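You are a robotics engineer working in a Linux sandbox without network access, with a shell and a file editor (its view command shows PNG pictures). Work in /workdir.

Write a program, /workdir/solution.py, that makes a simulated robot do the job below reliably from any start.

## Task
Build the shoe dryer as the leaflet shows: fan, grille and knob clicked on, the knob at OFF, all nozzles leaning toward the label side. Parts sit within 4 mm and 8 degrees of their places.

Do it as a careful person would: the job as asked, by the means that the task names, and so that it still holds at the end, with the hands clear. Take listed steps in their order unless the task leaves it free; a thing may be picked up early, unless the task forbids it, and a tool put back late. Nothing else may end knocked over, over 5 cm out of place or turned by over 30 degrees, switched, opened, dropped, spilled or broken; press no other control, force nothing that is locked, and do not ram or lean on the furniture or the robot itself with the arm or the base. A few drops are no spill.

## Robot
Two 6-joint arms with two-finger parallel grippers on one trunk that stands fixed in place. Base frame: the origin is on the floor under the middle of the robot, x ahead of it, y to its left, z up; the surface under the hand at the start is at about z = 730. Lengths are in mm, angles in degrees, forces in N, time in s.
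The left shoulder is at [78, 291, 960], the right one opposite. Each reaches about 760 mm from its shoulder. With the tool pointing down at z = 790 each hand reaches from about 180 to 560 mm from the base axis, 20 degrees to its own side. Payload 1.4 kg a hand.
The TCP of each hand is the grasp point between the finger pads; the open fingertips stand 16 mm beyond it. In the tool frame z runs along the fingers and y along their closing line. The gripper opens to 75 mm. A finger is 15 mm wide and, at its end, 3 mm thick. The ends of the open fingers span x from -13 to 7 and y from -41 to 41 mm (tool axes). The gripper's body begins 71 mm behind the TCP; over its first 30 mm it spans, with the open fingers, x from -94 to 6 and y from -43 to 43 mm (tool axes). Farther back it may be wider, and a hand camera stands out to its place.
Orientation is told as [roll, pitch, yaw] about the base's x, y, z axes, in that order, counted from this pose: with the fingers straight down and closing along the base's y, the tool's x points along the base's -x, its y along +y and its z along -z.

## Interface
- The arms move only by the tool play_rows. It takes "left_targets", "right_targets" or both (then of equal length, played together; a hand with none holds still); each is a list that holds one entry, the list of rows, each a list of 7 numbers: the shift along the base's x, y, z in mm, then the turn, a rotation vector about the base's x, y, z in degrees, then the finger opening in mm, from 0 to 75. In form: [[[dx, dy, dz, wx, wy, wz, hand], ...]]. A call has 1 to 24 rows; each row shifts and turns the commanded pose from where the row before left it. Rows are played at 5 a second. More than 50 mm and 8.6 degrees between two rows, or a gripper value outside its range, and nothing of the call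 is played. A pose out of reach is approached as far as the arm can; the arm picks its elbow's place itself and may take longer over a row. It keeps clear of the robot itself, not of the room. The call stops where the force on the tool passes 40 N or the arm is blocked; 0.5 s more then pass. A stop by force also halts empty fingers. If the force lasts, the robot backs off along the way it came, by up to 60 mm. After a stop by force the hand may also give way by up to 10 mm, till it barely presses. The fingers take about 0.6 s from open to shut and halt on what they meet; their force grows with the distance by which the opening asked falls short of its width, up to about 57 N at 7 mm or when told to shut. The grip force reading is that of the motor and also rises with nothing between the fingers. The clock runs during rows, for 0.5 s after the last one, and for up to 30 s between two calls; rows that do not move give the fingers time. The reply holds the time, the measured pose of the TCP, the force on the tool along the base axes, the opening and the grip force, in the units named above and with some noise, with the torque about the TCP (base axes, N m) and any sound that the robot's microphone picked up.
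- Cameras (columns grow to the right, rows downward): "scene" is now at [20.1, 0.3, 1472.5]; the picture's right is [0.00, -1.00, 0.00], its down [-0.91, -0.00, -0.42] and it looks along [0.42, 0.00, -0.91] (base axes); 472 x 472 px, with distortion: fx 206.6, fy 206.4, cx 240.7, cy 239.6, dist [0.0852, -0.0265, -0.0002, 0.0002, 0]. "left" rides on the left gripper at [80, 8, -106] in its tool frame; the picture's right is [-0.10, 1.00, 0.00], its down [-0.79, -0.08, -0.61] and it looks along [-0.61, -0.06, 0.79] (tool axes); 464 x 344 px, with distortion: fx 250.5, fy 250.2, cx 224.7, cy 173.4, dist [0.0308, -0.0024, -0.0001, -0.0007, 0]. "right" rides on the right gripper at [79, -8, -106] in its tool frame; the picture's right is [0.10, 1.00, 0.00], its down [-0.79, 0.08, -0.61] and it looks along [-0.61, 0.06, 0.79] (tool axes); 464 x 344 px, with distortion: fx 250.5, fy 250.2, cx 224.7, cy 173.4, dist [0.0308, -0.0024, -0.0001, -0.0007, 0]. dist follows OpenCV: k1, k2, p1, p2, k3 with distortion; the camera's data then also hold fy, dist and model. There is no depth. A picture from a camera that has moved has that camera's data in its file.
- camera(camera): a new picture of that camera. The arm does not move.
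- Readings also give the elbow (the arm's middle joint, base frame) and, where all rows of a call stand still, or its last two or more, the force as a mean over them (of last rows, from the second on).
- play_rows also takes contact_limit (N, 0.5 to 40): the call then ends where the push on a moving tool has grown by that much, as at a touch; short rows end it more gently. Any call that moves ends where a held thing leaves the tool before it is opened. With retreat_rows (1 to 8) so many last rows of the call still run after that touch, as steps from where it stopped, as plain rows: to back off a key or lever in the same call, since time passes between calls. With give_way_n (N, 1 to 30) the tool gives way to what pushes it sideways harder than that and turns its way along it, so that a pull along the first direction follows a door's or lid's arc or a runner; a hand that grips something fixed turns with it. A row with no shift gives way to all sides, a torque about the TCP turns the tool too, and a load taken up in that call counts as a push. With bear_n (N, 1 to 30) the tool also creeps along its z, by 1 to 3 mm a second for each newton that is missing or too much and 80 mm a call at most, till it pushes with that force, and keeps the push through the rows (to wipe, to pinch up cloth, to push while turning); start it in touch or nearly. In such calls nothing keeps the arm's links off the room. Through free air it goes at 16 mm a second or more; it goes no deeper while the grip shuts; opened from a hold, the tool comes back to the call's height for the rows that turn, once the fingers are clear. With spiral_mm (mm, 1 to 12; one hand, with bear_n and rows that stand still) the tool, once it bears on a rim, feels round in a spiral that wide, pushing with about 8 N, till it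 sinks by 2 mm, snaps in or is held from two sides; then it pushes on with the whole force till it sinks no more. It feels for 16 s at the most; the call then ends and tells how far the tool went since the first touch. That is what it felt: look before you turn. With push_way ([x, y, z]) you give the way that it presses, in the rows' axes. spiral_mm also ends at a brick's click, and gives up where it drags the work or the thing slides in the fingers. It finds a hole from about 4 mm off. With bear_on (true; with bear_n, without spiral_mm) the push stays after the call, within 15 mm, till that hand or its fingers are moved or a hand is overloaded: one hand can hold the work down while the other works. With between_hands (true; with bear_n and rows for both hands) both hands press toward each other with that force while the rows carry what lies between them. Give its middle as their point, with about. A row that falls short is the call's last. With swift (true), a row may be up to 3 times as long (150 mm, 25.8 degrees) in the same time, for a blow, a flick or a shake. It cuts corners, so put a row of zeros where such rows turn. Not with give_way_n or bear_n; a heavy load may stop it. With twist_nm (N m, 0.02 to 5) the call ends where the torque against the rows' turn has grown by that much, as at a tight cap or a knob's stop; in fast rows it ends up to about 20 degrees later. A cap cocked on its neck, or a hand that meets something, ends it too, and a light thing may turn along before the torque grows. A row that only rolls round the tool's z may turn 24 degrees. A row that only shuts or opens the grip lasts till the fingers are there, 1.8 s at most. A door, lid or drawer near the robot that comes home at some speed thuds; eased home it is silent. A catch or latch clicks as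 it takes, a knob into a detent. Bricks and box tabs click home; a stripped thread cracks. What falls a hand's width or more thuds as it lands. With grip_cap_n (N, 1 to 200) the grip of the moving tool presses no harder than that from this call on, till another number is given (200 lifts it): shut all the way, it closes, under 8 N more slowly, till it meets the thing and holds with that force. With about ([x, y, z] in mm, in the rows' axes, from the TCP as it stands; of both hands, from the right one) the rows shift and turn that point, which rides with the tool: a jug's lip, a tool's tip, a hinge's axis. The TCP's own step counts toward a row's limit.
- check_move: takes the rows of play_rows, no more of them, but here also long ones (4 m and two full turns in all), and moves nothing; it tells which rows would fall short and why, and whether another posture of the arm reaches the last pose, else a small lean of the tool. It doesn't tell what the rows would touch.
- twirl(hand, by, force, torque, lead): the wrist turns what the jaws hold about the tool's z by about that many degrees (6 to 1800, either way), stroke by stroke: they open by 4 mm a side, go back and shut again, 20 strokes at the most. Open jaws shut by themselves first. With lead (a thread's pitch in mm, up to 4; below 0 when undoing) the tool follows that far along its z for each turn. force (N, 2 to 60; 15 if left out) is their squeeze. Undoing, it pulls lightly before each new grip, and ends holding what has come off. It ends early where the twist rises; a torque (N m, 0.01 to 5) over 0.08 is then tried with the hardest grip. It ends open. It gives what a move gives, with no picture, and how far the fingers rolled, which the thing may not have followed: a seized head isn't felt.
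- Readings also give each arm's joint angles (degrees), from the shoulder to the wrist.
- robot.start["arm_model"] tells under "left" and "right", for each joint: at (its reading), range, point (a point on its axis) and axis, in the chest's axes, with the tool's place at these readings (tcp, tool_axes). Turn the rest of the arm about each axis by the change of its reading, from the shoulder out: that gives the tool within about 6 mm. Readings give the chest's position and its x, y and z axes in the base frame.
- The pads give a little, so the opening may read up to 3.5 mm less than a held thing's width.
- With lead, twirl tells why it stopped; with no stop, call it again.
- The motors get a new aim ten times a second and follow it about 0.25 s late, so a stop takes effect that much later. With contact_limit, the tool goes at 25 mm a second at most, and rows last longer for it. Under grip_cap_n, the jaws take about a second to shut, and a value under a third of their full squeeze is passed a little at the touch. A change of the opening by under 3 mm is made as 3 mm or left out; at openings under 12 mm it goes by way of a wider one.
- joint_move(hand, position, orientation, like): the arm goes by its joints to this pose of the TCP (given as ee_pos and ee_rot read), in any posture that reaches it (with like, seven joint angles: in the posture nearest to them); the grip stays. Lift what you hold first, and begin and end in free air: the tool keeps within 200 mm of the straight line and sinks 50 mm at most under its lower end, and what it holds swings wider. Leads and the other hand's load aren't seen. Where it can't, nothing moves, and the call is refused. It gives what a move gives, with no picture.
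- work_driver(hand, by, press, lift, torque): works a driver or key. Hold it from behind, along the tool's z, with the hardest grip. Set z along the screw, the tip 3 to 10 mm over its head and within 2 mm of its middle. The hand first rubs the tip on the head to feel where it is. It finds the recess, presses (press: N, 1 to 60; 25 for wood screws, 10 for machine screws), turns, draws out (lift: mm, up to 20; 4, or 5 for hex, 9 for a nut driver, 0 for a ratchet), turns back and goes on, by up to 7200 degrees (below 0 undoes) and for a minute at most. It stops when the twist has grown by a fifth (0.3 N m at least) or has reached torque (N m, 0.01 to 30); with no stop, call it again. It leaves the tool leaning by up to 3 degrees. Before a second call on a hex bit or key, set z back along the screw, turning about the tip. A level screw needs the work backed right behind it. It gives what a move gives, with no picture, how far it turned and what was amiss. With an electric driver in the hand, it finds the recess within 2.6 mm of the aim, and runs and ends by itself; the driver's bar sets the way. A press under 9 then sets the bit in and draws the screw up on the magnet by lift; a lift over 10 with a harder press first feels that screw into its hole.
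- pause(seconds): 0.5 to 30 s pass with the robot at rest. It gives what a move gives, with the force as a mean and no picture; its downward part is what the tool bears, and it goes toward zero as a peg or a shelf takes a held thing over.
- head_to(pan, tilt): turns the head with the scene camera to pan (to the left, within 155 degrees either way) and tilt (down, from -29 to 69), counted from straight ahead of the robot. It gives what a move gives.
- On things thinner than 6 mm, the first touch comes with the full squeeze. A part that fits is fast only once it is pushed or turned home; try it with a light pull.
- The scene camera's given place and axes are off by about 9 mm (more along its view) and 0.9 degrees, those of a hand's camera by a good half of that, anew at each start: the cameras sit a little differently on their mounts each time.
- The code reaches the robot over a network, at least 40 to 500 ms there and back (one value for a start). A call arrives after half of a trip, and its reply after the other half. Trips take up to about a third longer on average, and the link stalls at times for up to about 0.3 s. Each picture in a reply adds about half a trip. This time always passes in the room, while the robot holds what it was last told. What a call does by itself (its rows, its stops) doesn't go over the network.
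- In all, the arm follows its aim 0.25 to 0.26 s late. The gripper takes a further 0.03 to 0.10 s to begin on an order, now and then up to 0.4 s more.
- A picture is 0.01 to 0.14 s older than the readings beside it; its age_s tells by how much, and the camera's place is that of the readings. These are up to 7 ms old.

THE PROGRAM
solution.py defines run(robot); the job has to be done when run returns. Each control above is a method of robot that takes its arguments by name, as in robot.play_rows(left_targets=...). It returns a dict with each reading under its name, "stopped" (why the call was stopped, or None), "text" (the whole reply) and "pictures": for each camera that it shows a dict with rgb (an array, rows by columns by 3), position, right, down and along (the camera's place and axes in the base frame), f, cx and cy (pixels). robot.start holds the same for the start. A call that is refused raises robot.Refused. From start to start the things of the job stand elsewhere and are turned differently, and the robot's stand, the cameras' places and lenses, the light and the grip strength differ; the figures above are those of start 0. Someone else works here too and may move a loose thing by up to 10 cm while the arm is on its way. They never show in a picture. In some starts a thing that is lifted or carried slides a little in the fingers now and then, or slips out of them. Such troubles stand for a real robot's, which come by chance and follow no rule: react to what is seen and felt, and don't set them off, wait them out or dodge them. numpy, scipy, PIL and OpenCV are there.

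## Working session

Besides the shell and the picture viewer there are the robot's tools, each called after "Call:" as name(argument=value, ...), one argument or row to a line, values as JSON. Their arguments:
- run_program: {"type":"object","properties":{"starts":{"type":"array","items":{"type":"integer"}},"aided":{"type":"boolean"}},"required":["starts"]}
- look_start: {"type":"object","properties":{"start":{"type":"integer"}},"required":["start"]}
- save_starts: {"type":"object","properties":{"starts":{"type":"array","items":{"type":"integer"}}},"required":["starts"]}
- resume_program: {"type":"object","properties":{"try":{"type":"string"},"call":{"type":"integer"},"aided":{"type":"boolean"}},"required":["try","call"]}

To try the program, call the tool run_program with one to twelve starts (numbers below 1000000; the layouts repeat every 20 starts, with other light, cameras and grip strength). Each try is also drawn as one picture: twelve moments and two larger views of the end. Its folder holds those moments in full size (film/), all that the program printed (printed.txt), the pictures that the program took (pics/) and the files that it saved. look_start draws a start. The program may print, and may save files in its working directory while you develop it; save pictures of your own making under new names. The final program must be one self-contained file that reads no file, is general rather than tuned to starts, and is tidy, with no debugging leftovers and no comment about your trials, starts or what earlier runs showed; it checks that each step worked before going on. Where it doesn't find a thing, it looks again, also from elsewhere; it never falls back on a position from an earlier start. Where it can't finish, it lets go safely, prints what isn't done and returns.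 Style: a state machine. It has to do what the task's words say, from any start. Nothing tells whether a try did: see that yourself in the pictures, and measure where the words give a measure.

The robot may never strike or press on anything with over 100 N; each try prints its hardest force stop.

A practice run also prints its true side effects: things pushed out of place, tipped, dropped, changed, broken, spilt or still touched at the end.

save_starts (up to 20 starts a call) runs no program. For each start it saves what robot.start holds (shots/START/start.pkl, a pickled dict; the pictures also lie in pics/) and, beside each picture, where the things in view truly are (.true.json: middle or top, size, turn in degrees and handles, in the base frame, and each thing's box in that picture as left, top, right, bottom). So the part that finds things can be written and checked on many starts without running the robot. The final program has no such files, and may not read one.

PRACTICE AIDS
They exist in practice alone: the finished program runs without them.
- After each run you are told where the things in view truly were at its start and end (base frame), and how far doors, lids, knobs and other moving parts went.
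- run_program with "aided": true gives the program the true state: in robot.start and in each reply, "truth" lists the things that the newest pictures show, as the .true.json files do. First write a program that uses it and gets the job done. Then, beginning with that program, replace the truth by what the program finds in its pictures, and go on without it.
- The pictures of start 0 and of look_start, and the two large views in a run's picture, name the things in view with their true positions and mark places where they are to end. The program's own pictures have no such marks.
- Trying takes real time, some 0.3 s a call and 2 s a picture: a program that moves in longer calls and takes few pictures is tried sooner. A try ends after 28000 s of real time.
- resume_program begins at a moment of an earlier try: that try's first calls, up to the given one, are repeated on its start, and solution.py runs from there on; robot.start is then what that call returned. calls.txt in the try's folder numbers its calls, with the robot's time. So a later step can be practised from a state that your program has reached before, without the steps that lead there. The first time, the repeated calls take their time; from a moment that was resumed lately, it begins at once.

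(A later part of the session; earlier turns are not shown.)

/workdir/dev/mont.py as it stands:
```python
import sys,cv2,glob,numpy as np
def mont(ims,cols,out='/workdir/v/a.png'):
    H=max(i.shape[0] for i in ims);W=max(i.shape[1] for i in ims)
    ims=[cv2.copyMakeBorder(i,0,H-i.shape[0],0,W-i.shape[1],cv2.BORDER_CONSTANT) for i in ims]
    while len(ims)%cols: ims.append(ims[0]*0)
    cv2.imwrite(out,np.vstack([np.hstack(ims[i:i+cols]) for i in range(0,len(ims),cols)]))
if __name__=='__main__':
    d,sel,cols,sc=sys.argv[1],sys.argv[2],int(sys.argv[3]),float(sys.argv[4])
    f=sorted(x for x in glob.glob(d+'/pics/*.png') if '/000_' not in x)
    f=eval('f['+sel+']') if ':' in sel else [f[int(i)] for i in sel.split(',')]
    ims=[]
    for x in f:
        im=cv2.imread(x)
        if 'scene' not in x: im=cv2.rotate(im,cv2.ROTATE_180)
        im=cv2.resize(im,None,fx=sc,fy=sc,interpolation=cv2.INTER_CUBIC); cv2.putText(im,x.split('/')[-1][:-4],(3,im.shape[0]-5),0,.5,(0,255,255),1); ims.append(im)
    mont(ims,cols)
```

```bash
cd /workdir; cat src/h_arm.py src/f_parts.py
```

```text
# ---------------------------------------------------------------- moving an arm


class Setback(Exception):
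    """A step did not work; the state machine decides what to do next."""


class NoWay(Setback):
    """No free path was found, and nothing has moved."""


PARKED = np.array([42.0, -4.0, 96.0, 70.0, 0.0, 0.0])


class Arm:
    """Moves one arm to true poses, through the calibration and round the obstacles."""

    def __init__(self, robot, world, side, rng):
        self.robot, self.world, self.rig, self.side, self.rng = robot, world, world.rig, side, rng
        self.reply, self.opening = robot.start, FULL_OPENING
        self.held = None

    @property
    def joints(self):
        return inverse(self.side, read_pose(self.reply, self.side))

    @property
    def tool(self):
        return self.rig.tool(self.side, self.joints)

    @property
    def width(self):
        return self.reply[self.side + "_grip_width"]

    @property
    def force(self):
        return np.array(self.reply[self.side + "_ft_force"])

    def play(self, steps, **options):
        """Plays steps of shift and turn at the present opening; tells why they were cut short, if so."""
        rows = [[*map(float, step), float(self.opening)] for step in steps]
        for first in range(0, len(rows), 24):
            self.reply = self.robot.play_rows(**{self.side + "_targets": [rows[first:first + 24]]}, **options)
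            if self.reply["stopped"]:
                print('  stopped', self.side, self.reply["time_s"], self.reply["stopped"][:70])  # DEV
                return self.reply["stopped"]
        return None

    def follow(self, tools, pace, rest=1, **options):
        """Goes through true tool poses in rows of at most pace mm, then rests for some rows."""
        poses = np.concatenate([read_pose(self.reply, self.side)[None], forward(self.side, self.rig.aim(self.side, tools))])
        steps = step_between(poses[:-1], poses[1:])
        marks = np.r_[0, np.cumsum(np.maximum(norm(steps[:, :3]) / pace, norm(steps[:, 3:]) / min(7.5, pace / 3)))]
        at = np.linspace(0, marks[-1], int(marks[-1]) + 2)
        i = np.clip(np.searchsorted(marks, at) - 1, 0, len(steps) - 1)
        poses = stepped(poses[i], steps[i] * ((at - marks[i]) / (np.diff(marks)[i] + 1e-9))[:, None])
        return self.play([*step_between(poses[:-1], poses[1:]), *np.zeros((rest, 6))], **options)

    def glide(self, goal, pace=15, **options):
        """Moves the tool in a straight line."""
        start = self.tool
        step = step_between(start, goal)
        shares = np.linspace(0, 1, int(norm(step) / 15) + 2)[1:, None]
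        return self.follow(stepped(start, shares * step), pace, **options)

    def creep(self, goal, way=-UP, point=(0, 0, 0), stride=6.0, within=0.8):
        """Brings a point of the tool to its goal along a way, in short calls that also steer it onto that line.

        Friction makes each reversal of a joint uncertain, so it never backs up and leaves small turns alone.
        """
        spare, lag = 3, 0.0
        for _ in range(40):
            tool = self.tool
            error = move(goal, point) - move(tool, point)
            ahead, askew = max(error @ way, 0), norm(step_between(tool, goal)[3:]) > 0.8
            across = error - (error @ way) * way
            if ahead < 0.8:
                spare -= 1
                if spare < 0 or (norm(across) < within and not askew):
                    return
            R, advance = (goal if askew else tool)[:3, :3], min(ahead, stride)
            stopped = self.follow(pose(R, move(tool, point) + across + advance * way - R @ point)[None], 10)
            lag += advance - (move(self.tool, point) - move(tool, point)) @ way
            if lag > 14 and not stopped:
                self.follow(shifted(self.tool, -lag * way)[None], 10)
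            if lag > 14 or stopped:
                raise Setback("the hand met something")

    def travel(self, goal, skip=()):
        """Goes to a tool pose along a planned path, the last stretch slowly and from a new reading."""
        load = None if self.held is None else self.held.spheres()
        width = self.opening if self.held is None else self.width
        end = self.rig.aim(self.side, goal)
        path = plan_path(self.world, self.side, self.joints, end, width, self.world.solids(skip), load, self.rng)
        if path is None:
            raise NoWay("no free path")
        tools = self.rig.tool(self.side, path[1:])
        for stretch, pace in ((tools[:-4], 42 if self.held is None else 30), (tools[-4:], 18)):
            stopped = len(stretch) and self.follow(stretch, pace)
            if stopped:
                raise Setback("a move was stopped: " + str(stopped))

    def park(self):
        goal = PARKED * [SIDE[self.side], 1, 1, 1, 1, 1]
        if abs(self.joints - goal).max() > 8:
            self.travel(self.rig.tool(self.side, goal))

    def set_opening(self, opening, rows=2, **options):
        self.opening = float(np.clip(opening, 0, FULL_OPENING))
        self.play(np.zeros((rows, 6)), **options)

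    def viewpoints(self, target, distances, dips, count=2500):
        """Random reachable tool poses whose camera shows the target clear of the fingers."""
        uniform = functools.partial(self.rng.uniform, size=count)
        way = rz(uniform(-180, 180)) @ ry(uniform(*dips))
        facing = way @ rx(uniform(-75, 75)) @ np.array([[0, 0, 1], [1, 0, 0], [0, 1, 0.0]]) @ rx(uniform(-19, -11))
        cameras = pose(facing, target - way[..., 0] * uniform(*distances)[:, None])
        tools = cameras @ inv(self.rig.mount[self.side])
        postures, room = self.rig.reach(self.side, tools)
        good = room > 6
        return tools[good], postures[good], cameras[good]

    def go_view(self, target, distances, cost, dips=(35, 88), skip=()):
        """Travels to the free viewpoint that costs least; tells whether there was one."""
        tools, postures, cameras = self.viewpoints(target, distances, dips)
        solids, sights = self.world.solids(), self.world.solids(skip)
        order = np.argsort(cost(postures, cameras))[:400]
        for chunk in np.split(order, np.arange(16, len(order), 16)) if len(order) else ():
            free = self.world.clearance(self.side, tools[chunk], FULL_OPENING, solids) > 25
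            for i in chunk[free & self.world.in_sight(cameras[chunk, :3, 3], target, sights)][:2]:
                with contextlib.suppress(NoWay):
                    self.travel(tools[i])
                    return True
        return False


class Plunge:
    """Lowers a point of the tool along the upright line through its goal, and pushes there.

    It keeps track of the command, so that the push can be taken back without a jump. The joints are
    soft, the wrist most of all, so each is wound up by just the torque that a straight push needs.
    """

    STIFFNESS = np.radians([80.0, 80.0, 80.0, 10.0, 10.0, 10.0])

    def __init__(self, arm, goal, point):
        self.arm, self.goal, self.point = arm, goal, point
        self.command, self.trim = read_pose(arm.reply, arm.side), np.zeros(3)
        self.load, self.clicked = 0.0, False

    @property
    def offset(self):
        return move(self.arm.tool, self.point) - move(self.goal, self.point)

    @property
    def height(self):
        return self.offset[2]

    def order(self, height, force=(0, 0, 0)):
        """Commands a height over the goal, and a further force in N; tells why it was cut short, if so."""
        arm = self.arm
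        q = arm.rig.aim(arm.side, shifted(self.goal, self.trim + height * UP))
        places = move(forward(arm.side, q + np.vstack([np.zeros(6), np.eye(6)])), [self.point])[:, 0]
        wound = forward(arm.side, q + (places[1:] - places[0]) @ force / np.radians(1000) / self.STIFFNESS)
        rows = 2 + int(norm(step_between(self.command, wound) / [8, 8, 8, 2, 2, 2]))
        poses = stepped(self.command, np.linspace(0, 1, rows + 1)[:, None] * step_between(self.command, wound))
        stopped = arm.play([*step_between(poses[:-1], poses[1:]), np.zeros(6)])
        self.command = read_pose(arm.reply, arm.side) if stopped else wound
        self.clicked |= any(sound in str(arm.reply.get("heard")) for sound in ("snap", "click"))
        self.load = 0.0 if stopped else -force[2]
        print('      order', round(float(height), 1), np.round(force, 1), self.offset.round(1), arm.force, arm.reply.get("heard") or '', file=LOG)  # DEV
        return stopped

    def sink(self, steer_above):
        """Goes down till it meets something, steering onto the line as long as it is above a height."""
        ordered, slow = self.height, 0
        while self.height > -6 and ordered > self.height - 9:
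            before, bearing = self.height, self.arm.force[2]
            if before > steer_above:
                self.trim -= 0.7 * self.offset * [1, 1, 0]
            ordered -= 3
            stopped = self.order(ordered)
            slow = slow + 1 if before - self.height < 1.5 and before < steer_above else 0
            if stopped or slow > 1 or (slow and self.arm.force[2] > bearing + 2):
                return

    def push(self, down, sideways=(0, 0, 0)):
        return self.order(self.height, sideways - down * UP)

    def ease(self):
        """Takes the push back in steps, so that the arm does not spring up."""
        height = self.height
        for load in np.linspace(self.load, 1, int(self.load / 8) + 2)[1:]:
            height = min(self.height, height + 1.5)
            self.order(height, -load * UP)

    def rise(self, height):
        """Draws straight back up to a height; tells whether the part came along under a light pull."""
        ordered = self.height
        while self.height < height:
            ordered += 4
            if ordered > self.height + 15 or self.order(ordered):
                self.push(1)
                return False
        return True
# ---------------------------------------------------------------- the parts
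# A part's frame lies in the middle of its underside, with z up as when it is fitted.

PICK_GAP = 18.0
RELEASE_GAP = 6.0
SPINS = pose(rz(np.arange(0, 360, 15)))


def grip_family(centre, pad, width, headings, leans, cost=0.0):
    """Grips, each as tool pose, width and cost, that put a point between the pads on a centre.

    At heading 0 the fingers close along the part's y; the lean turns the tool about that line.
    """
    return [(pose(rz(turn) @ ry(-lean) @ TOOL_DOWN, centre) @ pose(p=-np.array(pad)), width, cost + (lean / 60) ** 2)
            for turn in headings for lean in leans]


def thinned(points, gap):
    """Indices of a subset of the points that leaves none farther than gap from it."""
    chosen, apart = [0], norm(points - points[0])
    while apart.max() > gap:
        chosen.append(apart.argmax())
        apart = np.minimum(apart, norm(points - points[chosen[-1]]))
    return np.array(chosen)


class Kind:
    """A sort of part: its looks, its solid shape, the poses that look alike, and how to grip it."""

    def __init__(self, name, mesh, stacks, twins, grips, squeeze=200, marked=False):
        self.name, self.colour, self.meshes, self.squeeze = name, mesh.colour, [mesh], squeeze
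        self.twins = self.alike = twins
        self.hulls = [Hull(np.vstack(rings)) for rings in stacks]
        self.verts = np.vstack([hull.verts for hull in self.hulls])
        self.centre, self.radius, self.height = mesh.centre, mesh.radius, self.verts[:, 2].max()
        cells = box(*(np.arange(low - 9, high + 10, 2) for low, high in zip(self.verts.min(0), self.verts.max(0))))
        depth = self.distance(cells)
        self.mass_centre = cells[depth < 0].mean(0)
        skin, halo = cells[(depth < -1) & (depth > -3)], cells[(depth > 5) & (depth < 8)]
        self.skin, self.halo = skin[thinned(skin, self.radius / 6)], halo[thinned(halo, 2 + self.radius / 5)]
        self.corners = self.verts[thinned(self.verts, 2.5)]
        self.rests = self._rests()
        tools, widths, costs = map(np.array, zip(*grips))
        free = self._clear_of_gripper(tools, widths + PICK_GAP, 1.5) & self._clear_of_gripper(tools, widths, -2.5)
        self.grips, self.widths, self.grip_costs = tools[free], widths[free], costs[free]
        if marked:
            self.grips = (twins[:, None] @ self.grips).reshape(-1, 4, 4)
            self.widths, self.grip_costs = np.tile([self.widths, self.grip_costs], len(twins))
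            self.twins = twins[:1]

    def distance(self, points):
        return np.min([hull.distance(points) for hull in self.hulls], 0)

    def _clear_of_gripper(self, tools, openings, gap):
        spheres = gripper_spheres(openings)
        return np.array([(self.distance(move(T, s[:, :3])) - s[:, 3]).min() > gap for T, s in zip(tools, spheres)])

    def _rests(self):
        """Poses in which the part stays put on level ground at z = 0, with its mass over the origin."""
        faces = ConvexHull(self.verts - self.mass_centre).equations
        downs = [-UP]
        for face in faces[np.argsort(-faces[:, 3])]:
            lowest = (faces[faces[:, :3] @ face[:3] > 0.94, 3] < face[3] + 0.01).all()
            if lowest and (self.twins[:, :3, :3] @ face[:3] @ np.transpose(downs)).max() < 0.85:
                downs.append(unit(face[:3] * (abs(face[:3]) > 0.09)))
        turns = np.array([turn_onto(down, -UP) for down in downs])
        rests = pose(turns, -turns @ self.mass_centre)
        return shifted(rests, -move(rests, self.verts)[..., 2].min(1)[:, None] * UP)

    def nearest_rest(self, T):
        """The pose near T in which the part would rest on level ground, and the angle to it."""
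        downs = (self.rests[:, None] @ inv(self.alike))[..., 2, :3].reshape(-1, 3) @ T[:3, :3].T
        nearest = downs[downs[:, 2].argmax()]
        R = turn_onto(nearest, UP) @ T[:3, :3]
        return pose(R, move(T, self.centre) - R @ self.centre), angle_between(nearest, UP)

    def same(self, poses, T, shift, turn):
        """Which poses look like T, within a shift and a turn."""
        traces = np.einsum("...ij,nij->...n", poses[..., :3, :3], (T @ self.alike)[:, :3, :3]).max(-1)
        apart = norm(poses[..., :3, :3] @ self.centre + poses[..., :3, 3] - move(T, self.centre))
        return (apart < shift) & (traces > 1 + 2 * np.cos(np.radians(turn)))

    def nearest_twin(self, T, like):
        """Of the poses that count as T, the one turned most like another."""
        twins = T @ self.twins
        return twins[np.einsum("nij,ij->n", twins[:, :3, :3], like[:3, :3]).argmax()]

    def spun_like(self, T, like, always=False):
        """A round part's pose, spun about its axis to be most like another; a marked part only on demand."""
        if len(self.alike if always else self.twins) < len(SPINS):
            return T
        R = T[:3, :3].T @ like[:3, :3]
        return T @ pose(rz(np.degrees(np.arctan2(R[1, 0] - R[0, 1], R[0, 0] + R[1, 1]))))


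def with_flips(twins, height):
    return np.concatenate([twins, twins @ pose(rx(180), height * UP)])


def drum(radius, low, high):
    return [oval(radius, radius, z, count=24) for z in (low, high)]


def tube_kind(name, a, b, height):
    profile = [(2.35, 0), (1.8, 0), (0, 2.3), (0, height - 2.3), (1.8, height), (2.35, height), (2.35, 0)]
    mesh = Mesh("dark", loft([oval(a - inset, b - inset, z) for inset, z in profile]))
    grips = [grip for z in np.arange(height - 16, 38, -17) for turn, width, cost in ((0, 2 * b, 0), (90, 2 * a, 0.2))
             for grip in grip_family((0, 0, z), (-1, 0, 8), width, [turn], range(-90, 91, 10), cost)]
    return Kind(name, mesh, [[oval(a, b, 0), oval(a, b, height)]], with_flips(pose(rz([0, 180])), height), grips)


def nozzle_kind(name, spigot, sections):
    """Sections, from the shoulder to the mouth, are ovals given as y, z, the two half axes and the tilt."""
    rows = CubicSpline(np.arange(len(sections)), sections)(np.linspace(0, len(sections) - 1, 16))
    rings = [oval(spigot[0] - inset, spigot[1] - inset, z, count=28) for inset, z in ((1.85, 0), (0, 3.4), (0, SPIGOT))]
    rings += [oval(a, b, 0, count=28) @ rx(tilt).T + [0, y, z] for y, z, a, b, tilt in rows]
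    grips = [grip for (y, z, a, _, _), cost in zip(rows[[2, 5, 7, 8]], (0, 0.2, 1.2, 3))
             for grip in grip_family((0, y, z), (-1, 0, 8), 2 * a, (90, 270), range(-120, 121, 10), cost)]
    y, z, _, b, _ = rows[2]
    grips += grip_family((0, y, z - 1), (0, 0, 9), 2 * b, (0, 180), range(-110, 111, 10), 1.0)
    stacks = [rings[0:3], rings[3:9], rings[8:13], rings[12:]]
    return Kind(name, Mesh("orange", solid(rings)), stacks, np.eye(4)[None], grips)


SPIGOT = 14.0
LEANS = range(-60, 71, 10)
FAN = Kind("fan", Mesh("dark", turned([(0, 0), (18.8, 0), (18.8, 2), (17, 2.1), (17, 13), (5.9, 13), (5.9, 28.9), (0, 28.9)]),
                       vague=(1, 15)),
           [drum(18.8, 0, 14), drum(5.9, 14, 28.9)], SPINS, grip_family((0, 0, 23.5), (0.5, 0, 10.5), 11.8, [0], range(-60, 71, 5)))
FILTER = Kind("filter", Mesh("blue", turned([(0, 0), (21.4, 0), (22.4, 2.5), (22.4, 12.5), (21.4, 15), (0, 15)])),
              [drum(22.4, 0, 15)], with_flips(SPINS, 15), grip_family((0, 0, 12.5), (0.5, 0, 11), 44.8, [0], LEANS), squeeze=8)
GRILLE = Kind("grille", Mesh("dark", turned([(0, 17), (26, 17), (26, 0), (28.6, 0), (28.6, 19), (0, 19)])),
              [drum(28.6, 0, 19)], SPINS, grip_family((0, 0, 12), (0, 0, 9), 57, [0], LEANS))
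KNOB = Kind("knob", Mesh("dark", turned([(0, 0), (13.3, 0), (13.3, 11), (12.9, 16.9), (0, 16.9)])),
            [drum(13.3, 0, 16.9)], SPINS, grip_family((0, 0, 12), (0.5, 0, 10), 26.6, [0], LEANS), marked=True)
SHORT_TUBE = tube_kind("short tube", 17.0, 13.45, 75)
LONG_TUBE = tube_kind("long tube", 21.9, 16.9, 130)
SMALL_NOZZLE = nozzle_kind("small nozzle", (13.3, 9.85), [
    (0, SPIGOT, 17.0, 13.5, 0), (-0.25, 25.95, 17.08, 13.45, 12.3), (-4.17, 36.35, 16.64, 11.38, 16.1),
    (-13.9, 46.73, 15.97, 9.23, 37.0), (-23.5, 54.2, 14.07, 6.63, 50.8), (-32.06, 59.92, 8.3, 2.79, 55.6)])
LARGE_NOZZLE = nozzle_kind("large nozzle", (18.3, 13.35), [
    (0, SPIGOT, 22.03, 17.03, 0), (-1.27, 30.7, 21.97, 16.27, 12.8), (-8.33, 43.96, 21.38, 13.58, 20.7),
    (-20.64, 56.49, 20.68, 11.18, 43.4), (-34.36, 67.32, 18.53, 8.48, 49.2), (-48.0, 76.91, 10.88, 3.43, 55.1)])
KINDS = (LONG_TUBE, SHORT_TUBE, GRILLE, FAN, KNOB, LARGE_NOZZLE, SMALL_NOZZLE, FILTER)


class Seat:
    """Where a part belongs, as a pose in the base's frame.

    From its depth over that pose the part is hemmed in; at the catch it meets a rim if it is off the line.
    """

    def __init__(self, kind, place, height, depth, catch=None, under=None):
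        self.kind, self.T, self.under = kind, pose(p=(*place, height)), under
        self.depth, self.catch = depth, catch or depth
        self.clicks = kind in (FAN, KNOB, GRILLE)
        self.part, self.setbacks = None, 0


def leaflet_steps():
    """The seats, grouped into the leaflet's steps."""
    fan = Seat(FAN, WELL, 29.5, WELL_RIM - 29.5, 10)
    pad = Seat(FILTER, WELL, BASE_TOP, 4.8, under=fan)
    caps = [Seat(KNOB, KNOB_SHAFT, BASE_TOP, 10), Seat(GRILLE, WELL, BASE_TOP, 15.5, 4.8, pad)]
    short, long = ([Seat(kind, place, BASE_TOP - SOCKET_DEPTH, SOCKET_DEPTH) for place in places]
                   for kind, places in ((SHORT_TUBE, SMALL_SOCKETS), (LONG_TUBE, LARGE_SOCKETS)))
    small, large = ([Seat(kind, tube.T[:2, 3], tube.T[2, 3] + tube.kind.height - SPIGOT, SPIGOT, under=tube) for tube in tubes]
                    for kind, tubes in ((SMALL_NOZZLE, short), (LARGE_NOZZLE, long)))
    return [[fan], [pad], caps, long + short, small, large]


class Part:
    """One part; its pose T is None while it is held or lost. Once fitted, it has a pose in the base's frame."""

    def __init__(self, kind):
        self.kind, self.T, self.fitted, self.last_seen = kind, None, None, None

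    @property
    def centre(self):
        return move(self.T, self.kind.centre)

    def lose(self):
        self.last_seen, self.T, self.fitted = self.centre, None, None


class Hold:
    """A part in a hand, with its pose T in the tool's frame."""

    def __init__(self, side, part, T, width):
        self.side, self.part, self.T, self.width = side, part, T, width

    def spheres(self):
        return np.c_[move(self.T, self.part.kind.skin), np.full(len(self.part.kind.skin), 4.0)]
```

```bash
cd /workdir; cat src/j_plan.py src/g_world.py
```

```text
# ---------------------------------------------------------------- choosing grips

BACK_OFF = pose(p=(0, 0, -38))
LIFT = 25.0
Leg = collections.namedtuple("Leg", "side grip width source target final cost")


class Route:
    """The cheapest chain of grips that takes a part to its goal, resting it on the board between them.

    Place 0 is where the part lies, place 1 its goal. A hold replaces the first grip. Clearances
    are tested only for the grips that the cheapest chain would use.
    """

    REGRIP = 7.0

    def __init__(self, world, part, goal, depth, hold=None, shunned=()):
        self.world, self.kind, self.depth, self.hold = world, part.kind, depth, hold
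        self.solids = world.solids([part])
        self.grips, self.widths, self.grip_costs = part.kind.grips, part.kind.widths, part.kind.grip_costs
        if hold:
            self.grips = np.concatenate([self.grips, inv(hold.T)[None]])
            self.widths, self.grip_costs = np.r_[self.widths, hold.width], np.r_[self.grip_costs, 0]
        self.handles = self.kind.twins[:, None] @ self.grips
        self.places, self.place_costs = np.array([goal if hold else part.T, goal]), np.array([np.inf, 0])
        self.costs = np.stack([self._reach_costs(T, True) for T in self.places])
        self.costs[1] += self._sight_costs()
        for side, tool in shunned:
            step = step_between(self.places[:, None, None] @ self.handles, tool)
            self.costs[:, :, list(SIDE).index(side)] += 4 * np.exp(-(norm(step * [1, 1, 1, 0.7, 0.7, 0.7]) / 20) ** 2)
        self.tested = np.zeros(self.costs.shape, bool)
        self.leg = self._search()
        if self.leg is None or self.leg.cost > self.REGRIP + 2:
            self._add_resting_places()
            self.leg = self._search()

    def _reach_costs(self, place, allowed):
        """By twin, arm and grip: how awkward the arm's posture is at a place."""
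        costs = np.full((len(self.handles), 2, len(self.grips)), np.inf)
        tools = place @ self.handles
        allowed = allowed & (tools[..., 2, 2] < 0.1)
        for arm, side in enumerate(SIDE):
            q, room = self.world.rig.reach(side, tools[allowed])
            awkward = (np.maximum(14 - room, 0) / 9) ** 2 + (q[:, 4] / 70) ** 2 + (q[:, 5] / 130) ** 2
            costs[:, arm][allowed] = np.where(room > 3, awkward, np.inf)
        return costs

    def _sight_costs(self):
        """By arm and grip: how badly the hand's camera sees the part's underside meet its seat."""
        cameras = np.array([self.grips @ self.world.rig.mount[side] for side in SIDE])
        ray = move(inv(cameras), [[0, 0, -8.0]])[..., 0, :]
        off_axis, steep = angle_between(ray, UP), angle_between(cameras[..., :3, 3], UP)
        return 3 * ramp(off_axis, 22, 36) + 3 * ramp(steep, 30, 10) + 3 * ramp(steep, 65, 88)

    def _add_resting_places(self):
        world, kind, board = self.world, self.kind, self.world.rig.place("board")
        spots = move(board, box(np.arange(-370, 371, 20), np.arange(-120, 121, 20), [BOARD_TOP]))
        standing = [solid for solid in self.solids if solid[2] is not FIXTURES["board"].hulls[0]]
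        merit = world.room(spots[:, None] + 9 * UP, np.zeros(1), standing, floor=0) - abs(spots[:, 0] - 340) / 8
        chosen = []
        while len(chosen) < 12:
            chosen.append(spots[merit.argmax()])
            merit[norm(spots - chosen[-1]) < 75] -= 100
        places, costs, place_costs = [self.places], [self.costs], [self.place_costs]
        spheres = gripper_spheres(self.widths + PICK_GAP)
        for number, rest in enumerate(kind.rests):
            lowest = [(move(rest @ handles, spheres[..., :3])[..., 2] - spheres[..., 3]).min(-1) for handles in self.handles]
            spins = len(kind.twins) > 4 and abs(rest[2, 2]) > 0.99
            tries = (pose(p=chosen)[:, None] @ SPINS[:1 if spins else None] @ rest).reshape(-1, 4, 4)
            skin = move(tries, kind.skin)
            gaps = world.room(skin, np.zeros(len(kind.skin)), standing, floor=0)
            fits = (gaps > 18) & (abs(move(inv(board), skin)[..., :2]) < BOARD_SIZE - 8).all((1, 2))
            places.append(tries[fits])
            costs += [self._reach_costs(T, np.array(lowest) > 2)[None] for T in tries[fits]]
            place_costs.append(self.REGRIP + 3 * (number > 0) + 6 * (number > 2) + 2 * ramp(gaps[fits], 50, 18))
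        self.places, self.costs, self.place_costs = map(np.concatenate, (places, costs, place_costs))
        self.tested = np.concatenate([self.tested, np.zeros(self.costs[2:].shape, bool)])

    def _test(self, place, through):
        """Adds the cost of tight clearance to the untested grips at a place that look best."""
        ranked = np.where(self.tested[place], np.inf, self.costs[place] + through)
        best = np.argsort(ranked, None)[:24]
        twins, arms, grips = np.unravel_index(best[np.isfinite(ranked.flat[best])], ranked.shape)
        lift, gap = (self.depth + LIFT, RELEASE_GAP) if place == 1 else (LIFT, PICK_GAP)
        for arm, side in enumerate(SIDE):
            twin, grip = twins[arms == arm], grips[arms == arm]
            if len(grip):
                tools = self.places[place] @ self.handles[twin, grip]
                tools = np.concatenate([tools, tools @ BACK_OFF, shifted(tools, lift * UP)])
                _, room = self.world.rig.reach(side, tools)
                gaps = self.world.clearance(side, tools, np.tile(self.widths[grip] + gap, 3), self.solids).reshape(3, -1)
                free = (room.reshape(3, -1).min(0) > 2) & (gaps.min(0) > 0.5) & (gaps[1] > 6)
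                eyes = (tools[len(grip):2 * len(grip)] @ self.world.rig.mount[side])[:, :3, 3]
                top = move(self.places[place], self.kind.centre) + (8 + self.depth * (place == 1)) * UP
                tight = (np.maximum(9 - gaps.min(0), 0) / 6) ** 2 + 3 * ~self.world.in_sight(eyes, top, self.solids)
                self.costs[place, twin, arm, grip] += np.where(free, tight, np.inf)
                self.tested[place, twin, arm, grip] = True

    def _chain(self, via):
        """The cheapest chain as (place, arm, grip, next place) with its cost, and what each hold costs from there."""
        to_go = np.where(np.arange(len(via)) == 1, 0, np.inf)
        for _ in range(4):
            holding = (via + to_go[:, None, None]).min(0)
            picking = via + self.grip_costs + holding
            to_go[2:] = picking[2:].min((1, 2)) + self.place_costs[2:]
        if self.hold:
            arm = list(SIDE).index(self.hold.side)
            picking[0] = np.inf
            picking[0, arm, -1] = holding[arm, -1]
        chain, place, cost = [], 0, picking[0].min()
        while place != 1 and np.isfinite(cost) and len(chain) < 6:
            arm, grip = np.unravel_index(picking[place].argmin(), picking[place].shape)
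            chain.append((place, arm, grip, (via[:, arm, grip] + to_go).argmin()))
            place = chain[-1][3]
        return chain, cost, holding

    def _search(self):
        via = self.costs.min(1)
        for _ in range(400):
            chain, cost, holding = self._chain(via)
            if not chain:
                return None
            stops = [(place, self.costs[place, :, arm, grip].argmin(), arm, grip)
                     for source, arm, grip, target in chain for place in (source, target)]
            untested = [stop for stop in stops[bool(self.hold):] if not self.tested[stop]]
            if not untested:
                (source, first, arm, grip), (target, second, _, _) = stops[:2]
                self.chain = [(list(SIDE)[a], np.round(self.places[p][:3, 3]).tolist(), round(float(angle_between(-(self.places[p] @ self.handles[t, g])[:3, 2], UP)))) for p, t, a, g in stops]  # DEV
                return Leg(list(SIDE)[arm], self.grips[grip], self.widths[grip], self.places[source] @ self.kind.twins[first],
                           self.places[target] @ self.kind.twins[second], target == 1, cost)
            for place, _, arm, grip in untested:
                through = np.minimum(holding, cost) + self.grip_costs
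                through[arm, grip] = -100
                self._test(place, through)
                via[place] = self.costs[place].min(0)
        return None
# ---------------------------------------------------------------- keeping clear


class World:
    """The table, the fixtures and the parts, as obstacles."""

    REACH = 60.0

    def __init__(self, rig):
        self.rig, self.parts, self.table = rig, [], None
        self.unknown_below = TABLE_LEVEL + 150

    def solids(self, skip=()):
        """Every obstacle as (owner, pose, hull)."""
        found = [("trunk", np.eye(4), hull) for hull in (TRUNK, *SHOULDERS)]
        for name, fixture in FIXTURES.items():
            T = self.rig.place(name)
            found += [(name, T, hull) for hull in fixture.hulls]
        found += [(part, part.T, hull) for part in self.parts if part.T is not None for hull in part.kind.hulls]
        return [solid for solid in found if solid[0] not in skip]

    def carry_fitted(self):
        """Keeps the fitted parts on the base as its estimated place changes."""
        for part in self.parts:
            if part.fitted is not None:
                part.T = self.rig.place("base") @ part.fitted

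    def ground(self, points):
        """Height of what a loose part would rest on under points: the table, the board, a holder or the base."""
        on_board, on_base = (move(inv(self.rig.place(name)), points)[..., :2] for name in ("board", "base"))
        height = BOARD_TOP * (abs(on_board) < BOARD_SIZE).all(-1)
        near = (abs(on_board[..., 1] - BLOCKS[0][1]) < 25)
        for x, y, a, b in BLOCKS:
            on_block = near & (abs(on_board[..., 0] - x) < 31)
            height[on_block] = np.where(norm((on_board[on_block] - (x, y)) / (a + 5, b + 5)) < 1, BLOCK_TOP - SPIGOT, BLOCK_TOP)
        height[(abs(on_base) < (137, 82)).all(-1)] = BOARD_TOP + BASE_TOP
        return self.rig.level + height

    def grounded(self, kind, T):
        """Poses raised or lowered till the part touches the ground."""
        corners = move(T, kind.corners)
        return shifted(T, (self.ground(corners) - corners[..., 2]).max(-1)[..., None] * UP)

    def room(self, centres, radii, solids, floor=None):
        """For each set of spheres, the gap to the nearest obstacle; gaps over REACH are not told apart."""
        floor = max(self.rig.level, self.unknown_below) if floor is None else floor
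        gaps = np.minimum((centres[..., 2] - radii).min(-1) - floor, self.REACH)
        lows, highs = (centres - radii[:, None]).min(-2), (centres + radii[:, None]).max(-2)
        for owner, T, hull in solids:
            corners = move(T, hull.verts)
            low, high = corners.min(0), corners.max(0)
            sets = np.flatnonzero(np.maximum(low - highs, lows - high).max(-1) < gaps)
            if len(sets):
                apart = np.maximum(low - centres[sets], centres[sets] - high).max(-1) - radii
                rows, columns = np.nonzero(apart < gaps[sets, None])
                points = move(inv(T), centres[sets[rows], columns])
                distance = hull.distance(points)
                if owner == "base":
                    distance = base_distance(points, distance)
                np.minimum.at(gaps, sets[rows], distance - radii[columns])
        return gaps

    def clearance(self, side, tools, opening, solids, load=None):
        """Gap between the obstacles and an arm at these tool poses, with a load's spheres in the tool frame."""
        spheres = gripper_spheres(opening)
        centres, radii = self.rig.links(side, self.rig.aim(side, tools, rough=True))
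        centres, radii = [move(tools, spheres[..., :3]), centres[:, 3:]], [GRIPPER_BEADS[:, 3], radii[3:]]
        if load is not None:
            centres.append(move(tools, load[:, :3]))
            radii.append(load[:, 3])
        guard = TRUNK.distance(move(tools, GUARDED)).min(-1) - 4
        return np.minimum(self.room(np.concatenate(centres, 1), np.concatenate(radii), solids), guard)

    def in_sight(self, eyes, target, solids):
        """Which eyes have a free line to the target."""
        line = target + (eyes - target)[:, None] * np.linspace(0.12, 1, 16)[:, None]
        gaps = np.full(len(eyes), np.inf)
        for _, T, hull in solids:
            gaps = np.minimum(gaps, hull.distance(move(inv(T), line)).min(-1))
        return gaps > 4


def base_distance(points, to_box):
    """Adds the well, its rim and the knob's shaft to the distance from the base's box."""
    from_well, height = norm(points[:, :2] - WELL), points[:, 2]
    rim = np.maximum(abs(from_well - 24) - 1.5, height - WELL_RIM)
    shaft = np.maximum(norm(points[:, :2] - KNOB_SHAFT) - 3, height - BASE_TOP - 11)
    return np.minimum(np.minimum(rim, shaft), np.maximum(to_box, 22.8 - from_well))


def joint_path(corners):
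    """Postures along straight lines in joint space, close enough for clearance tests."""
    path = [corners[0][None]]
    for a, b in zip(corners, corners[1:]):
        count = int(norm((b - a) * [9, 9, 8, 4.5, 3.5, 2.2]) / 16) + 2
        path.append(np.linspace(a, b, count)[1:])
    return np.vstack(path)


def plan_path(world, side, start, goal, opening, solids, load, rng):
    """A joint path that keeps well clear of everything, except near its two ends."""
    ends = np.array([start, goal])
    end_tools = world.rig.tool(side, ends)
    end_gaps = world.clearance(side, end_tools, opening, solids, load)

    def is_clear(path, margin):
        for stride in (4, 1):
            away = [norm((path[::stride] - end) * [7, 7, 6, 4, 3, 2]) for end in ends]
            needed = np.minimum(*(gap - 1 + 0.2 * far for gap, far in zip(end_gaps, away)))
            tools = world.rig.tool(side, path[::stride])
            if (world.clearance(side, tools, opening, solids, load) < np.minimum(needed, margin)).any():
                return False
        return True

    def raised(i, count):
        inward = unit((arm_root(side) - end_tools[i, :3, 3]) * [1, 1, 0])
        shift = (rng.uniform(10, 190, (count, 1)) * UP + rng.uniform(-10, 130, (count, 1)) * inward
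                 + rng.normal(0, 15, (count, 3)) - rng.uniform(0, 50, (count, 1)) * end_tools[i, :3, 2])
        return np.clip(world.rig.aim(side, shifted(end_tools[i], shift)), JOINT_LOW + 4, JOINT_HIGH - 4)

    firsts, lasts = raised(0, 60), raised(1, 60)
    routes = [[start, goal]] + [[start, a, b, goal] for a, b in zip(firsts, lasts)]
    routes += [[start, a + share * (b - a), goal] for a, b, share in zip(firsts, lasts, rng.uniform(0, 1, 40))]
    paths = sorted(map(joint_path, routes), key=len)
    for margin in (22, 12):
        for path in paths:
            if is_clear(path, margin):
                return path
    return None
```

```bash
cd /workdir; cat src/d_vision.py; cat dev/t36.py dev/ed.py dev/dbg.py
```

```text
# ---------------------------------------------------------------- pictures and shape fitting


def ramp(value, low, high):
    return np.clip((value - low) / (high - low), 0, 1)


class Picture:
    """One camera picture with its lens model, its pose T and the pixels that the robot covers."""

    def __init__(self, camera, data, opening=None):
        self.camera, self.opening = camera, opening
        self.raw = np.asarray(data["rgb"])[..., :3]
        self.image = cv2.GaussianBlur(self.raw.astype(np.float32), (0, 0), 0.7)
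        self.height, self.width = self.raw.shape[:2]
        self.focal = np.array([data["f"], data.get("fy", data["f"])], float)
        self.middle = np.array([data["cx"], data["cy"]], float)
        self.lens = np.array(data.get("dist", np.zeros(5)), float)
        u, _, v = np.linalg.svd(np.c_[data["right"], data["down"], data["along"]])
        self.told = self.T = pose(u @ v, data["position"])
        self.blind = np.zeros((self.height, self.width), np.uint8)
        self.tones, self.bright, self.joints = {}, None, None

    def pixel(self, points):
        """Projects points given in the camera's frame."""
        flat = points[..., :2] / np.maximum(points[..., 2:], 1.0)
        x, y = flat[..., 0], flat[..., 1]
        k1, k2, p1, p2 = self.lens[:4]
        r = np.minimum(x * x + y * y, 2.6)
        gain = 1 + k1 * r + k2 * r * r
        bent = np.stack([x * gain + 2 * p1 * x * y + p2 * (r + 2 * x * x),
                         y * gain + p1 * (r + 2 * y * y) + 2 * p2 * x * y], -1)
        return bent * self.focal + self.middle

    def project(self, points):
        return self.pixel(move(inv(self.T), points))

    def on_level(self, uv, z):
        """Where the rays through pixels meet the level plane at height z."""
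        uv = np.asarray(uv, float)
        ray = np.concatenate([(uv - self.middle) / self.focal, np.ones(uv.shape[:-1] + (1,))], -1) * 100
        for _ in range(6):
            ray[..., :2] += (uv - self.pixel(ray)) / self.focal * 90
        ray = ray @ self.T[:3, :3].T
        return self.T[:3, 3] + ray * ((z - self.T[2, 3]) / np.minimum(ray[..., 2:], -1.0))

    @staticmethod
    def sample(image, uv):
        return cv2.remap(image, uv.astype(np.float32), None, cv2.INTER_LINEAR, borderMode=cv2.BORDER_REPLICATE)

    def sees(self, uv, border=2):
        inside = ((uv > border) & (uv < [self.width - 1 - border, self.height - 1 - border])).all(-1)
        index = np.round(uv * inside[..., None]).astype(int)
        return inside & (self.blind[index[..., 1], index[..., 0]] == 0)

    def cover(self, T, pieces, grow=0):
        """Mask of convex pieces whose frame has the pose T in the camera."""
        mask = np.zeros_like(self.blind)
        for piece in pieces:
            points = move(T, piece)
            points = points[points[:, 2] > 5]
            if len(points) > 2:
                uv = np.clip(self.pixel(points), -4000, 4000)
                cv2.fillConvexPoly(mask, cv2.convexHull(np.round(uv * 8).astype(np.int32)), 1, shift=3)
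        return cv2.dilate(mask, np.ones((2 * grow + 1,) * 2, np.uint8)) if grow else mask

    def cover_beads(self, centres, radii):
        """Mask of spheres in the room."""
        mask, centres = np.zeros_like(self.blind), move(inv(self.T), centres)
        for centre, radius in zip(centres, radii):
            if centre[2] > radius / 2 and norm(centre[:2]) < 1.7 * centre[2] + 2 * radius:
                rim = unit(oval(1, 1, 0, count=12) @ turn_onto(UP, centre).T) * radius + centre
                mask |= self.cover(np.eye(4), [rim])
        return mask

    def white_at(self, points):
        """The colour of the brighter pixels among those that show these points."""
        uv = self.project(points)
        colours = self.sample(self.image, uv[None])[0][self.sees(uv)]
        return np.median(colours[colours[:, 1] >= np.percentile(colours[:, 1], 60)], 0)

    def shade(self, white):
        """Works out how much each pixel is like each colour of the job."""
        light = np.log((self.image + 4) / (white + 4)).astype(np.float32)
        red, blue = light[..., 0] - light[..., 1], light[..., 2] - light[..., 1]
        bright, warm = np.exp(light[..., 1]), red - blue
        neutral, orange = ramp(warm, 0.25, 0.08) * ramp(warm, -0.55, -0.3), ramp(red, 0.36, 0.56)
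        self.bright = bright
        self.tones = {"white": neutral * ramp(bright, 0.45, 0.75), "dark": neutral * ramp(bright, 0.95, 0.65),
                      "orange": orange, "blue": ramp(warm, -0.3, -0.7),
                      "wood": ramp(-blue - red, -0.02, 0.1) * ramp(warm, 0.2, 0.35) * (1 - orange)}

    def find_edges(self, uv, normals, rim, reach, colour):
        """Offset along each normal to the likeliest edge, and that edge's strength."""
        offsets = np.arange(-np.ceil(reach) - 2, np.ceil(reach) + 2.1, 0.5)
        line = uv[:, None] + normals[:, None] * offsets[:, None]
        along = (normals[:, ::-1] * [1, -1])[:, None]
        colours = sum(self.sample(self.image, line + k * along) for k in (-1, 0, 1)) / 3
        slope = norm(colours[:, 2:] - colours[:, :-2])
        before, here, after = slope[:, 2:-4], slope[:, 3:-3], slope[:, 4:-2]
        offsets = offsets[4:-4]
        score = (here >= before) & (here > after) & self.sees(line[:, 4:-4])
        score = score * np.sqrt(here) * np.exp(-0.5 * (offsets / (0.6 * reach)) ** 2)
        fitting = np.ones_like(score)
        if colour in self.tones:
            tone = self.sample(self.tones[colour], line)
            fitting = np.where(rim[:, None], ramp(tone[:, :-8] - tone[:, 8:], -0.1, 0.3), 1)
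        rows, best = np.arange(len(uv)), (score * fitting).argmax(1)
        before, here, after = before[rows, best], here[rows, best], after[rows, best]
        offset = offsets[best] + 0.25 * (before - after) / np.minimum(before - 2 * here + after, -1e-3)
        return offset, here * fitting[rows, best] * (score[rows, best] > 0)


class Match:
    """The edges of meshes, posed at T in a picture's camera, paired with edges of the picture."""

    def __init__(self, picture, meshes, T, reach, others=(), select=None, spacing=3.0):
        self.picture = picture
        eye, rows = inv(T)[:3, 3], []
        for mesh in meshes:
            points, normals, rim = mesh.outline(eye, spacing / picture.focal[0])
            in_camera = move(T, points)
            uv = picture.pixel(in_camera)
            use = picture.sees(uv) & (in_camera[:, 2] > 20) & ((points[:, 2] <= mesh.vague[0]) | (points[:, 2] >= mesh.vague[1]))
            if select is not None:
                use &= select(points, rim)
            for other, place in [*others, *((m, T) for m in meshes if m is not mesh)]:
                back = inv(place)
                use[use] = ~other.hides(back[:3, 3], move(back, in_camera[use]))
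            self.last = mesh.last[0][use], mesh.last[1][use]  # DEV
            if use.any():
                uv, rim = uv[use], rim[use]
                across = unit(picture.pixel(move(T, points[use] + 0.3 * normals[use])) - uv)
                offset, strength = picture.find_edges(uv, across, rim, reach, mesh.colour)
                rows.append(np.c_[points[use], across, uv + across * offset[:, None], ramp(strength, 3, 13), rim])
        table = np.vstack(rows) if rows else np.zeros((0, 9))
        self.points, self.across, self.found = table[:, :3], table[:, 3:5], table[:, 5:7]
        self.weight, self.rim = table[:, 7], table[:, 8] > 0

    def miss(self, T):
        return dot(self.across, self.picture.pixel(move(T, self.points)) - self.found)

    def slopes(self, T):
        """How each miss changes with a small twist of the meshes' frame."""
        points = move(T, self.points)
        pull = self.across * self.picture.focal / points[:, 2:]
        pull = np.c_[pull, -dot(pull, points[:, :2]) / points[:, 2]] @ T[:3, :3]
        return np.c_[pull, np.radians(np.cross(self.points, pull))]

    def hits(self, T, within=1.0):
        """How well each silhouette point lies on an edge of the picture."""
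        return (ramp(self.weight, 0, 0.3) * (abs(self.miss(T)) < within))[self.rim]


class Fit:
    """Refines the pose of meshes against the edges of one or more views.

    A view is (picture, pose of the outer frame in its camera, other meshes posed in that camera,
    slack), where slack is how far that camera's place may be off. The doubt is a covariance of
    twists of the meshes' own frame about the prior pose.
    """

    def __init__(self, views, meshes, start, doubt, reaches, prior=None, select=None):
        self.T, prior = start, start if prior is None else prior
        stiffness = np.linalg.inv(doubt)
        slips = np.zeros((len(views), 3))
        for reach in reaches:
            matches = [Match(picture, meshes, shifted(frame @ self.T, slip), reach, others, select)
                       for (picture, frame, others, _), slip in zip(views, slips)]
            for sharpen in (3, 5, 8):
                self._improve(views, matches, slips, max(0.4, reach / sharpen), prior, stiffness)
        self.hits = [match.hits(shifted(view[1] @ self.T, slip)) for view, match, slip in zip(views, matches, slips)]
        self.count = sum(map(len, self.hits))
        self.quality = sum(map(np.sum, self.hits)) / max(self.count, 1)
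        self.doubt = np.linalg.inv(self.information + stiffness)

    def _improve(self, views, matches, slips, sigma, prior, stiffness):
        self.information, gradient, couplings = np.zeros((6, 6)), np.zeros(6), []
        for (_, frame, _, slack), match, slip in zip(views, matches, slips):
            T = shifted(frame @ self.T, slip)
            miss, slopes = match.miss(T), match.slopes(T)
            weight = match.weight / (1 + (miss / sigma) ** 2) ** 1.5 / (2 * sigma) ** 2
            slopes = np.c_[slopes, slopes[:, :3] @ T[:3, :3].T]
            H, g = slopes.T @ (slopes * weight[:, None]), slopes.T @ (weight * miss)
            give = np.linalg.inv(H[6:, 6:] + np.eye(3) / slack ** 2)
            own = give @ (g[6:] + slip / slack ** 2)
            self.information += H[:6, :6] - H[:6, 6:] @ give @ H[6:, :6]
            gradient += g[:6] - H[:6, 6:] @ own
            couplings.append((own, give @ H[6:, :6]))
        step = -np.linalg.solve(self.information + stiffness, gradient + stiffness @ untwist(inv(prior) @ self.T))
        self.T = self.T @ twist(step)
        for slip, (own, coupling) in zip(slips, couplings):
            slip -= own + coupling @ step


def spread(*sigmas):
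    return np.diag(np.array(sigmas, float) ** 2)


def spread_about(point, *sigmas):
    """Covariance of twists whose turns go about a point."""
    lever = np.eye(6)
    lever[:3, 3:] = np.radians(np.cross(point, np.eye(3)).T)
    return lever @ spread(*sigmas) @ lever.T


def spread_in_room(T, point, *sigmas):
    """Covariance of twists of a frame at T, from shifts and turns about a point along the outer axes."""
    turn, lever = np.kron(np.eye(2), T[:3, :3].T), np.eye(6)
    lever[:3, 3:] = np.radians(np.cross(point, np.eye(3)).T)
    return lever @ turn @ spread(*sigmas) @ turn.T @ lever.T


def outline_scores(picture, meshes, T, poses, blur=2.5):
    """For poses near T: how steeply each mesh's colour falls off across its silhouette."""
    scores = []
    for mesh in meshes:
        points, normals, rim = mesh.outline(inv(T)[:3, 3], 7 / picture.focal[0])
        use = rim & (move(T, points)[:, 2] > 20)
        points, normals = points[use], normals[use]
        if len(points):
            across = unit(picture.pixel(move(T, points + 0.3 * normals)) - picture.pixel(move(T, points)))
            tone = cv2.GaussianBlur(picture.tones[mesh.colour], (0, 0), blur)
            slope = np.dstack([cv2.Sobel(tone, cv2.CV_32F, 1, 0), cv2.Sobel(tone, cv2.CV_32F, 0, 1)]) * blur / 8
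            slope[picture.blind > 0] = 0
            found = cv2.remap(slope, picture.pixel(move(poses, points)).astype(np.float32), None, cv2.INTER_LINEAR)
            scores.append(np.tanh(-dot(found, across) / 0.12).sum(1))
    return sum(scores, np.zeros(len(poses)))


def search_pose(picture, meshes, T, doubt, rng, rounds=3, count=1500):
    """The pose about T, within the doubt, whose silhouette suits the picture best."""
    best, scale = np.zeros((1, 6)), 1.0
    for _ in range(rounds):
        noise = rng.multivariate_normal(np.zeros(6), doubt, count, method="eigh")
        tries = np.vstack([best, best[rng.integers(len(best), size=count)] + scale * noise])
        scores = outline_scores(picture, meshes, T, T @ twist(tries), 1.5 + 2.5 * scale)
        best, scale = tries[np.argsort(-scores)[:12]], scale * 0.4
    return T @ twist(best[0])
from t22 import *
def setup(rig,white):
    w=World(rig);w.parts=[Part(s.kind) for st in leaflet_steps() for s in st];w.parts.sort(key=lambda p:KINDS.index(p.kind))
    e=Eyes(None,w,{},np.random.default_rng(0));e.white=white;return w,e
def report(w,s):
    th=[t for t in truth(s) if t['name'] in KN]
    for p in w.parts:
        if p.T is None: print('  MISSING',p.kind.name);continue
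        v=move(p.T,p.kind.verts);c=p.centre
        t=min([t for t in th if KN[t['name']] is p.kind],key=lambda t:norm(t['centre']-c),default=None)
        if t is None: print('  no truth',p.kind.name,c);continue
        tilt=angle_between(p.T[:3,2],UP);d=abs(tilt-t['tilt']);d=min(d,abs(180-tilt-t['tilt'])) if 'tube' in t['name'] or 'filter' in t['name'] else d
        if norm(c-t['centre'])>3.5 or d>4: print('  OFF',p.kind.name,c,(c-t['centre']),round(tilt),t['tilt'])
if __name__=='__main__':
  for s in map(int,sys.argv[1:]):
    rig,white,P=load_survey(f'012_start{s}','survey2');w,e=setup(rig,white);w.table=search_table(P[-1],rig.level,rig.place("board"));print(w.table.verts[::2,:2].round().tolist());t=time.time()
    S=Search(e,P);print('layout',s,len(S.cells),round(time.time()-t,1))
    for p in w.parts: S.locate(p)
    print(round(time.time()-t,1));report(w,s)
def sub(f,a,b,n=1):
    f='/workdir/src/'+f if '/' not in f else f
    s=open(f).read(); assert s.count(a)>=1,(f,a); assert n==0 or s.count(a)==n,(f,a,s.count(a)); open(f,'w').write(s.replace(a,b))
def between(f,a,b,new):
    f='/workdir/src/'+f if '/' not in f else f
    s=open(f).read(); i=s.index(a); j=s.index(b,i+len(a)) if b else len(s); open(f,'w').write(s[:i]+new+s[j:])
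import sys,cv2,glob
from mont import mont
d=glob.glob('/workdir/runs/'+sys.argv[1]+'*')[0];sel=sys.argv[2];cols=int(sys.argv[3]);sc=float(sys.argv[4])
f=sorted(glob.glob(d+'/dbg_*.jpg'));f=eval('f['+sel+']') if ':' in sel else [f[int(i)] for i in sel.split(',')]
mont([cv2.resize(cv2.imread(x),None,fx=sc,fy=sc,interpolation=cv2.INTER_AREA) for x in f],cols)
```

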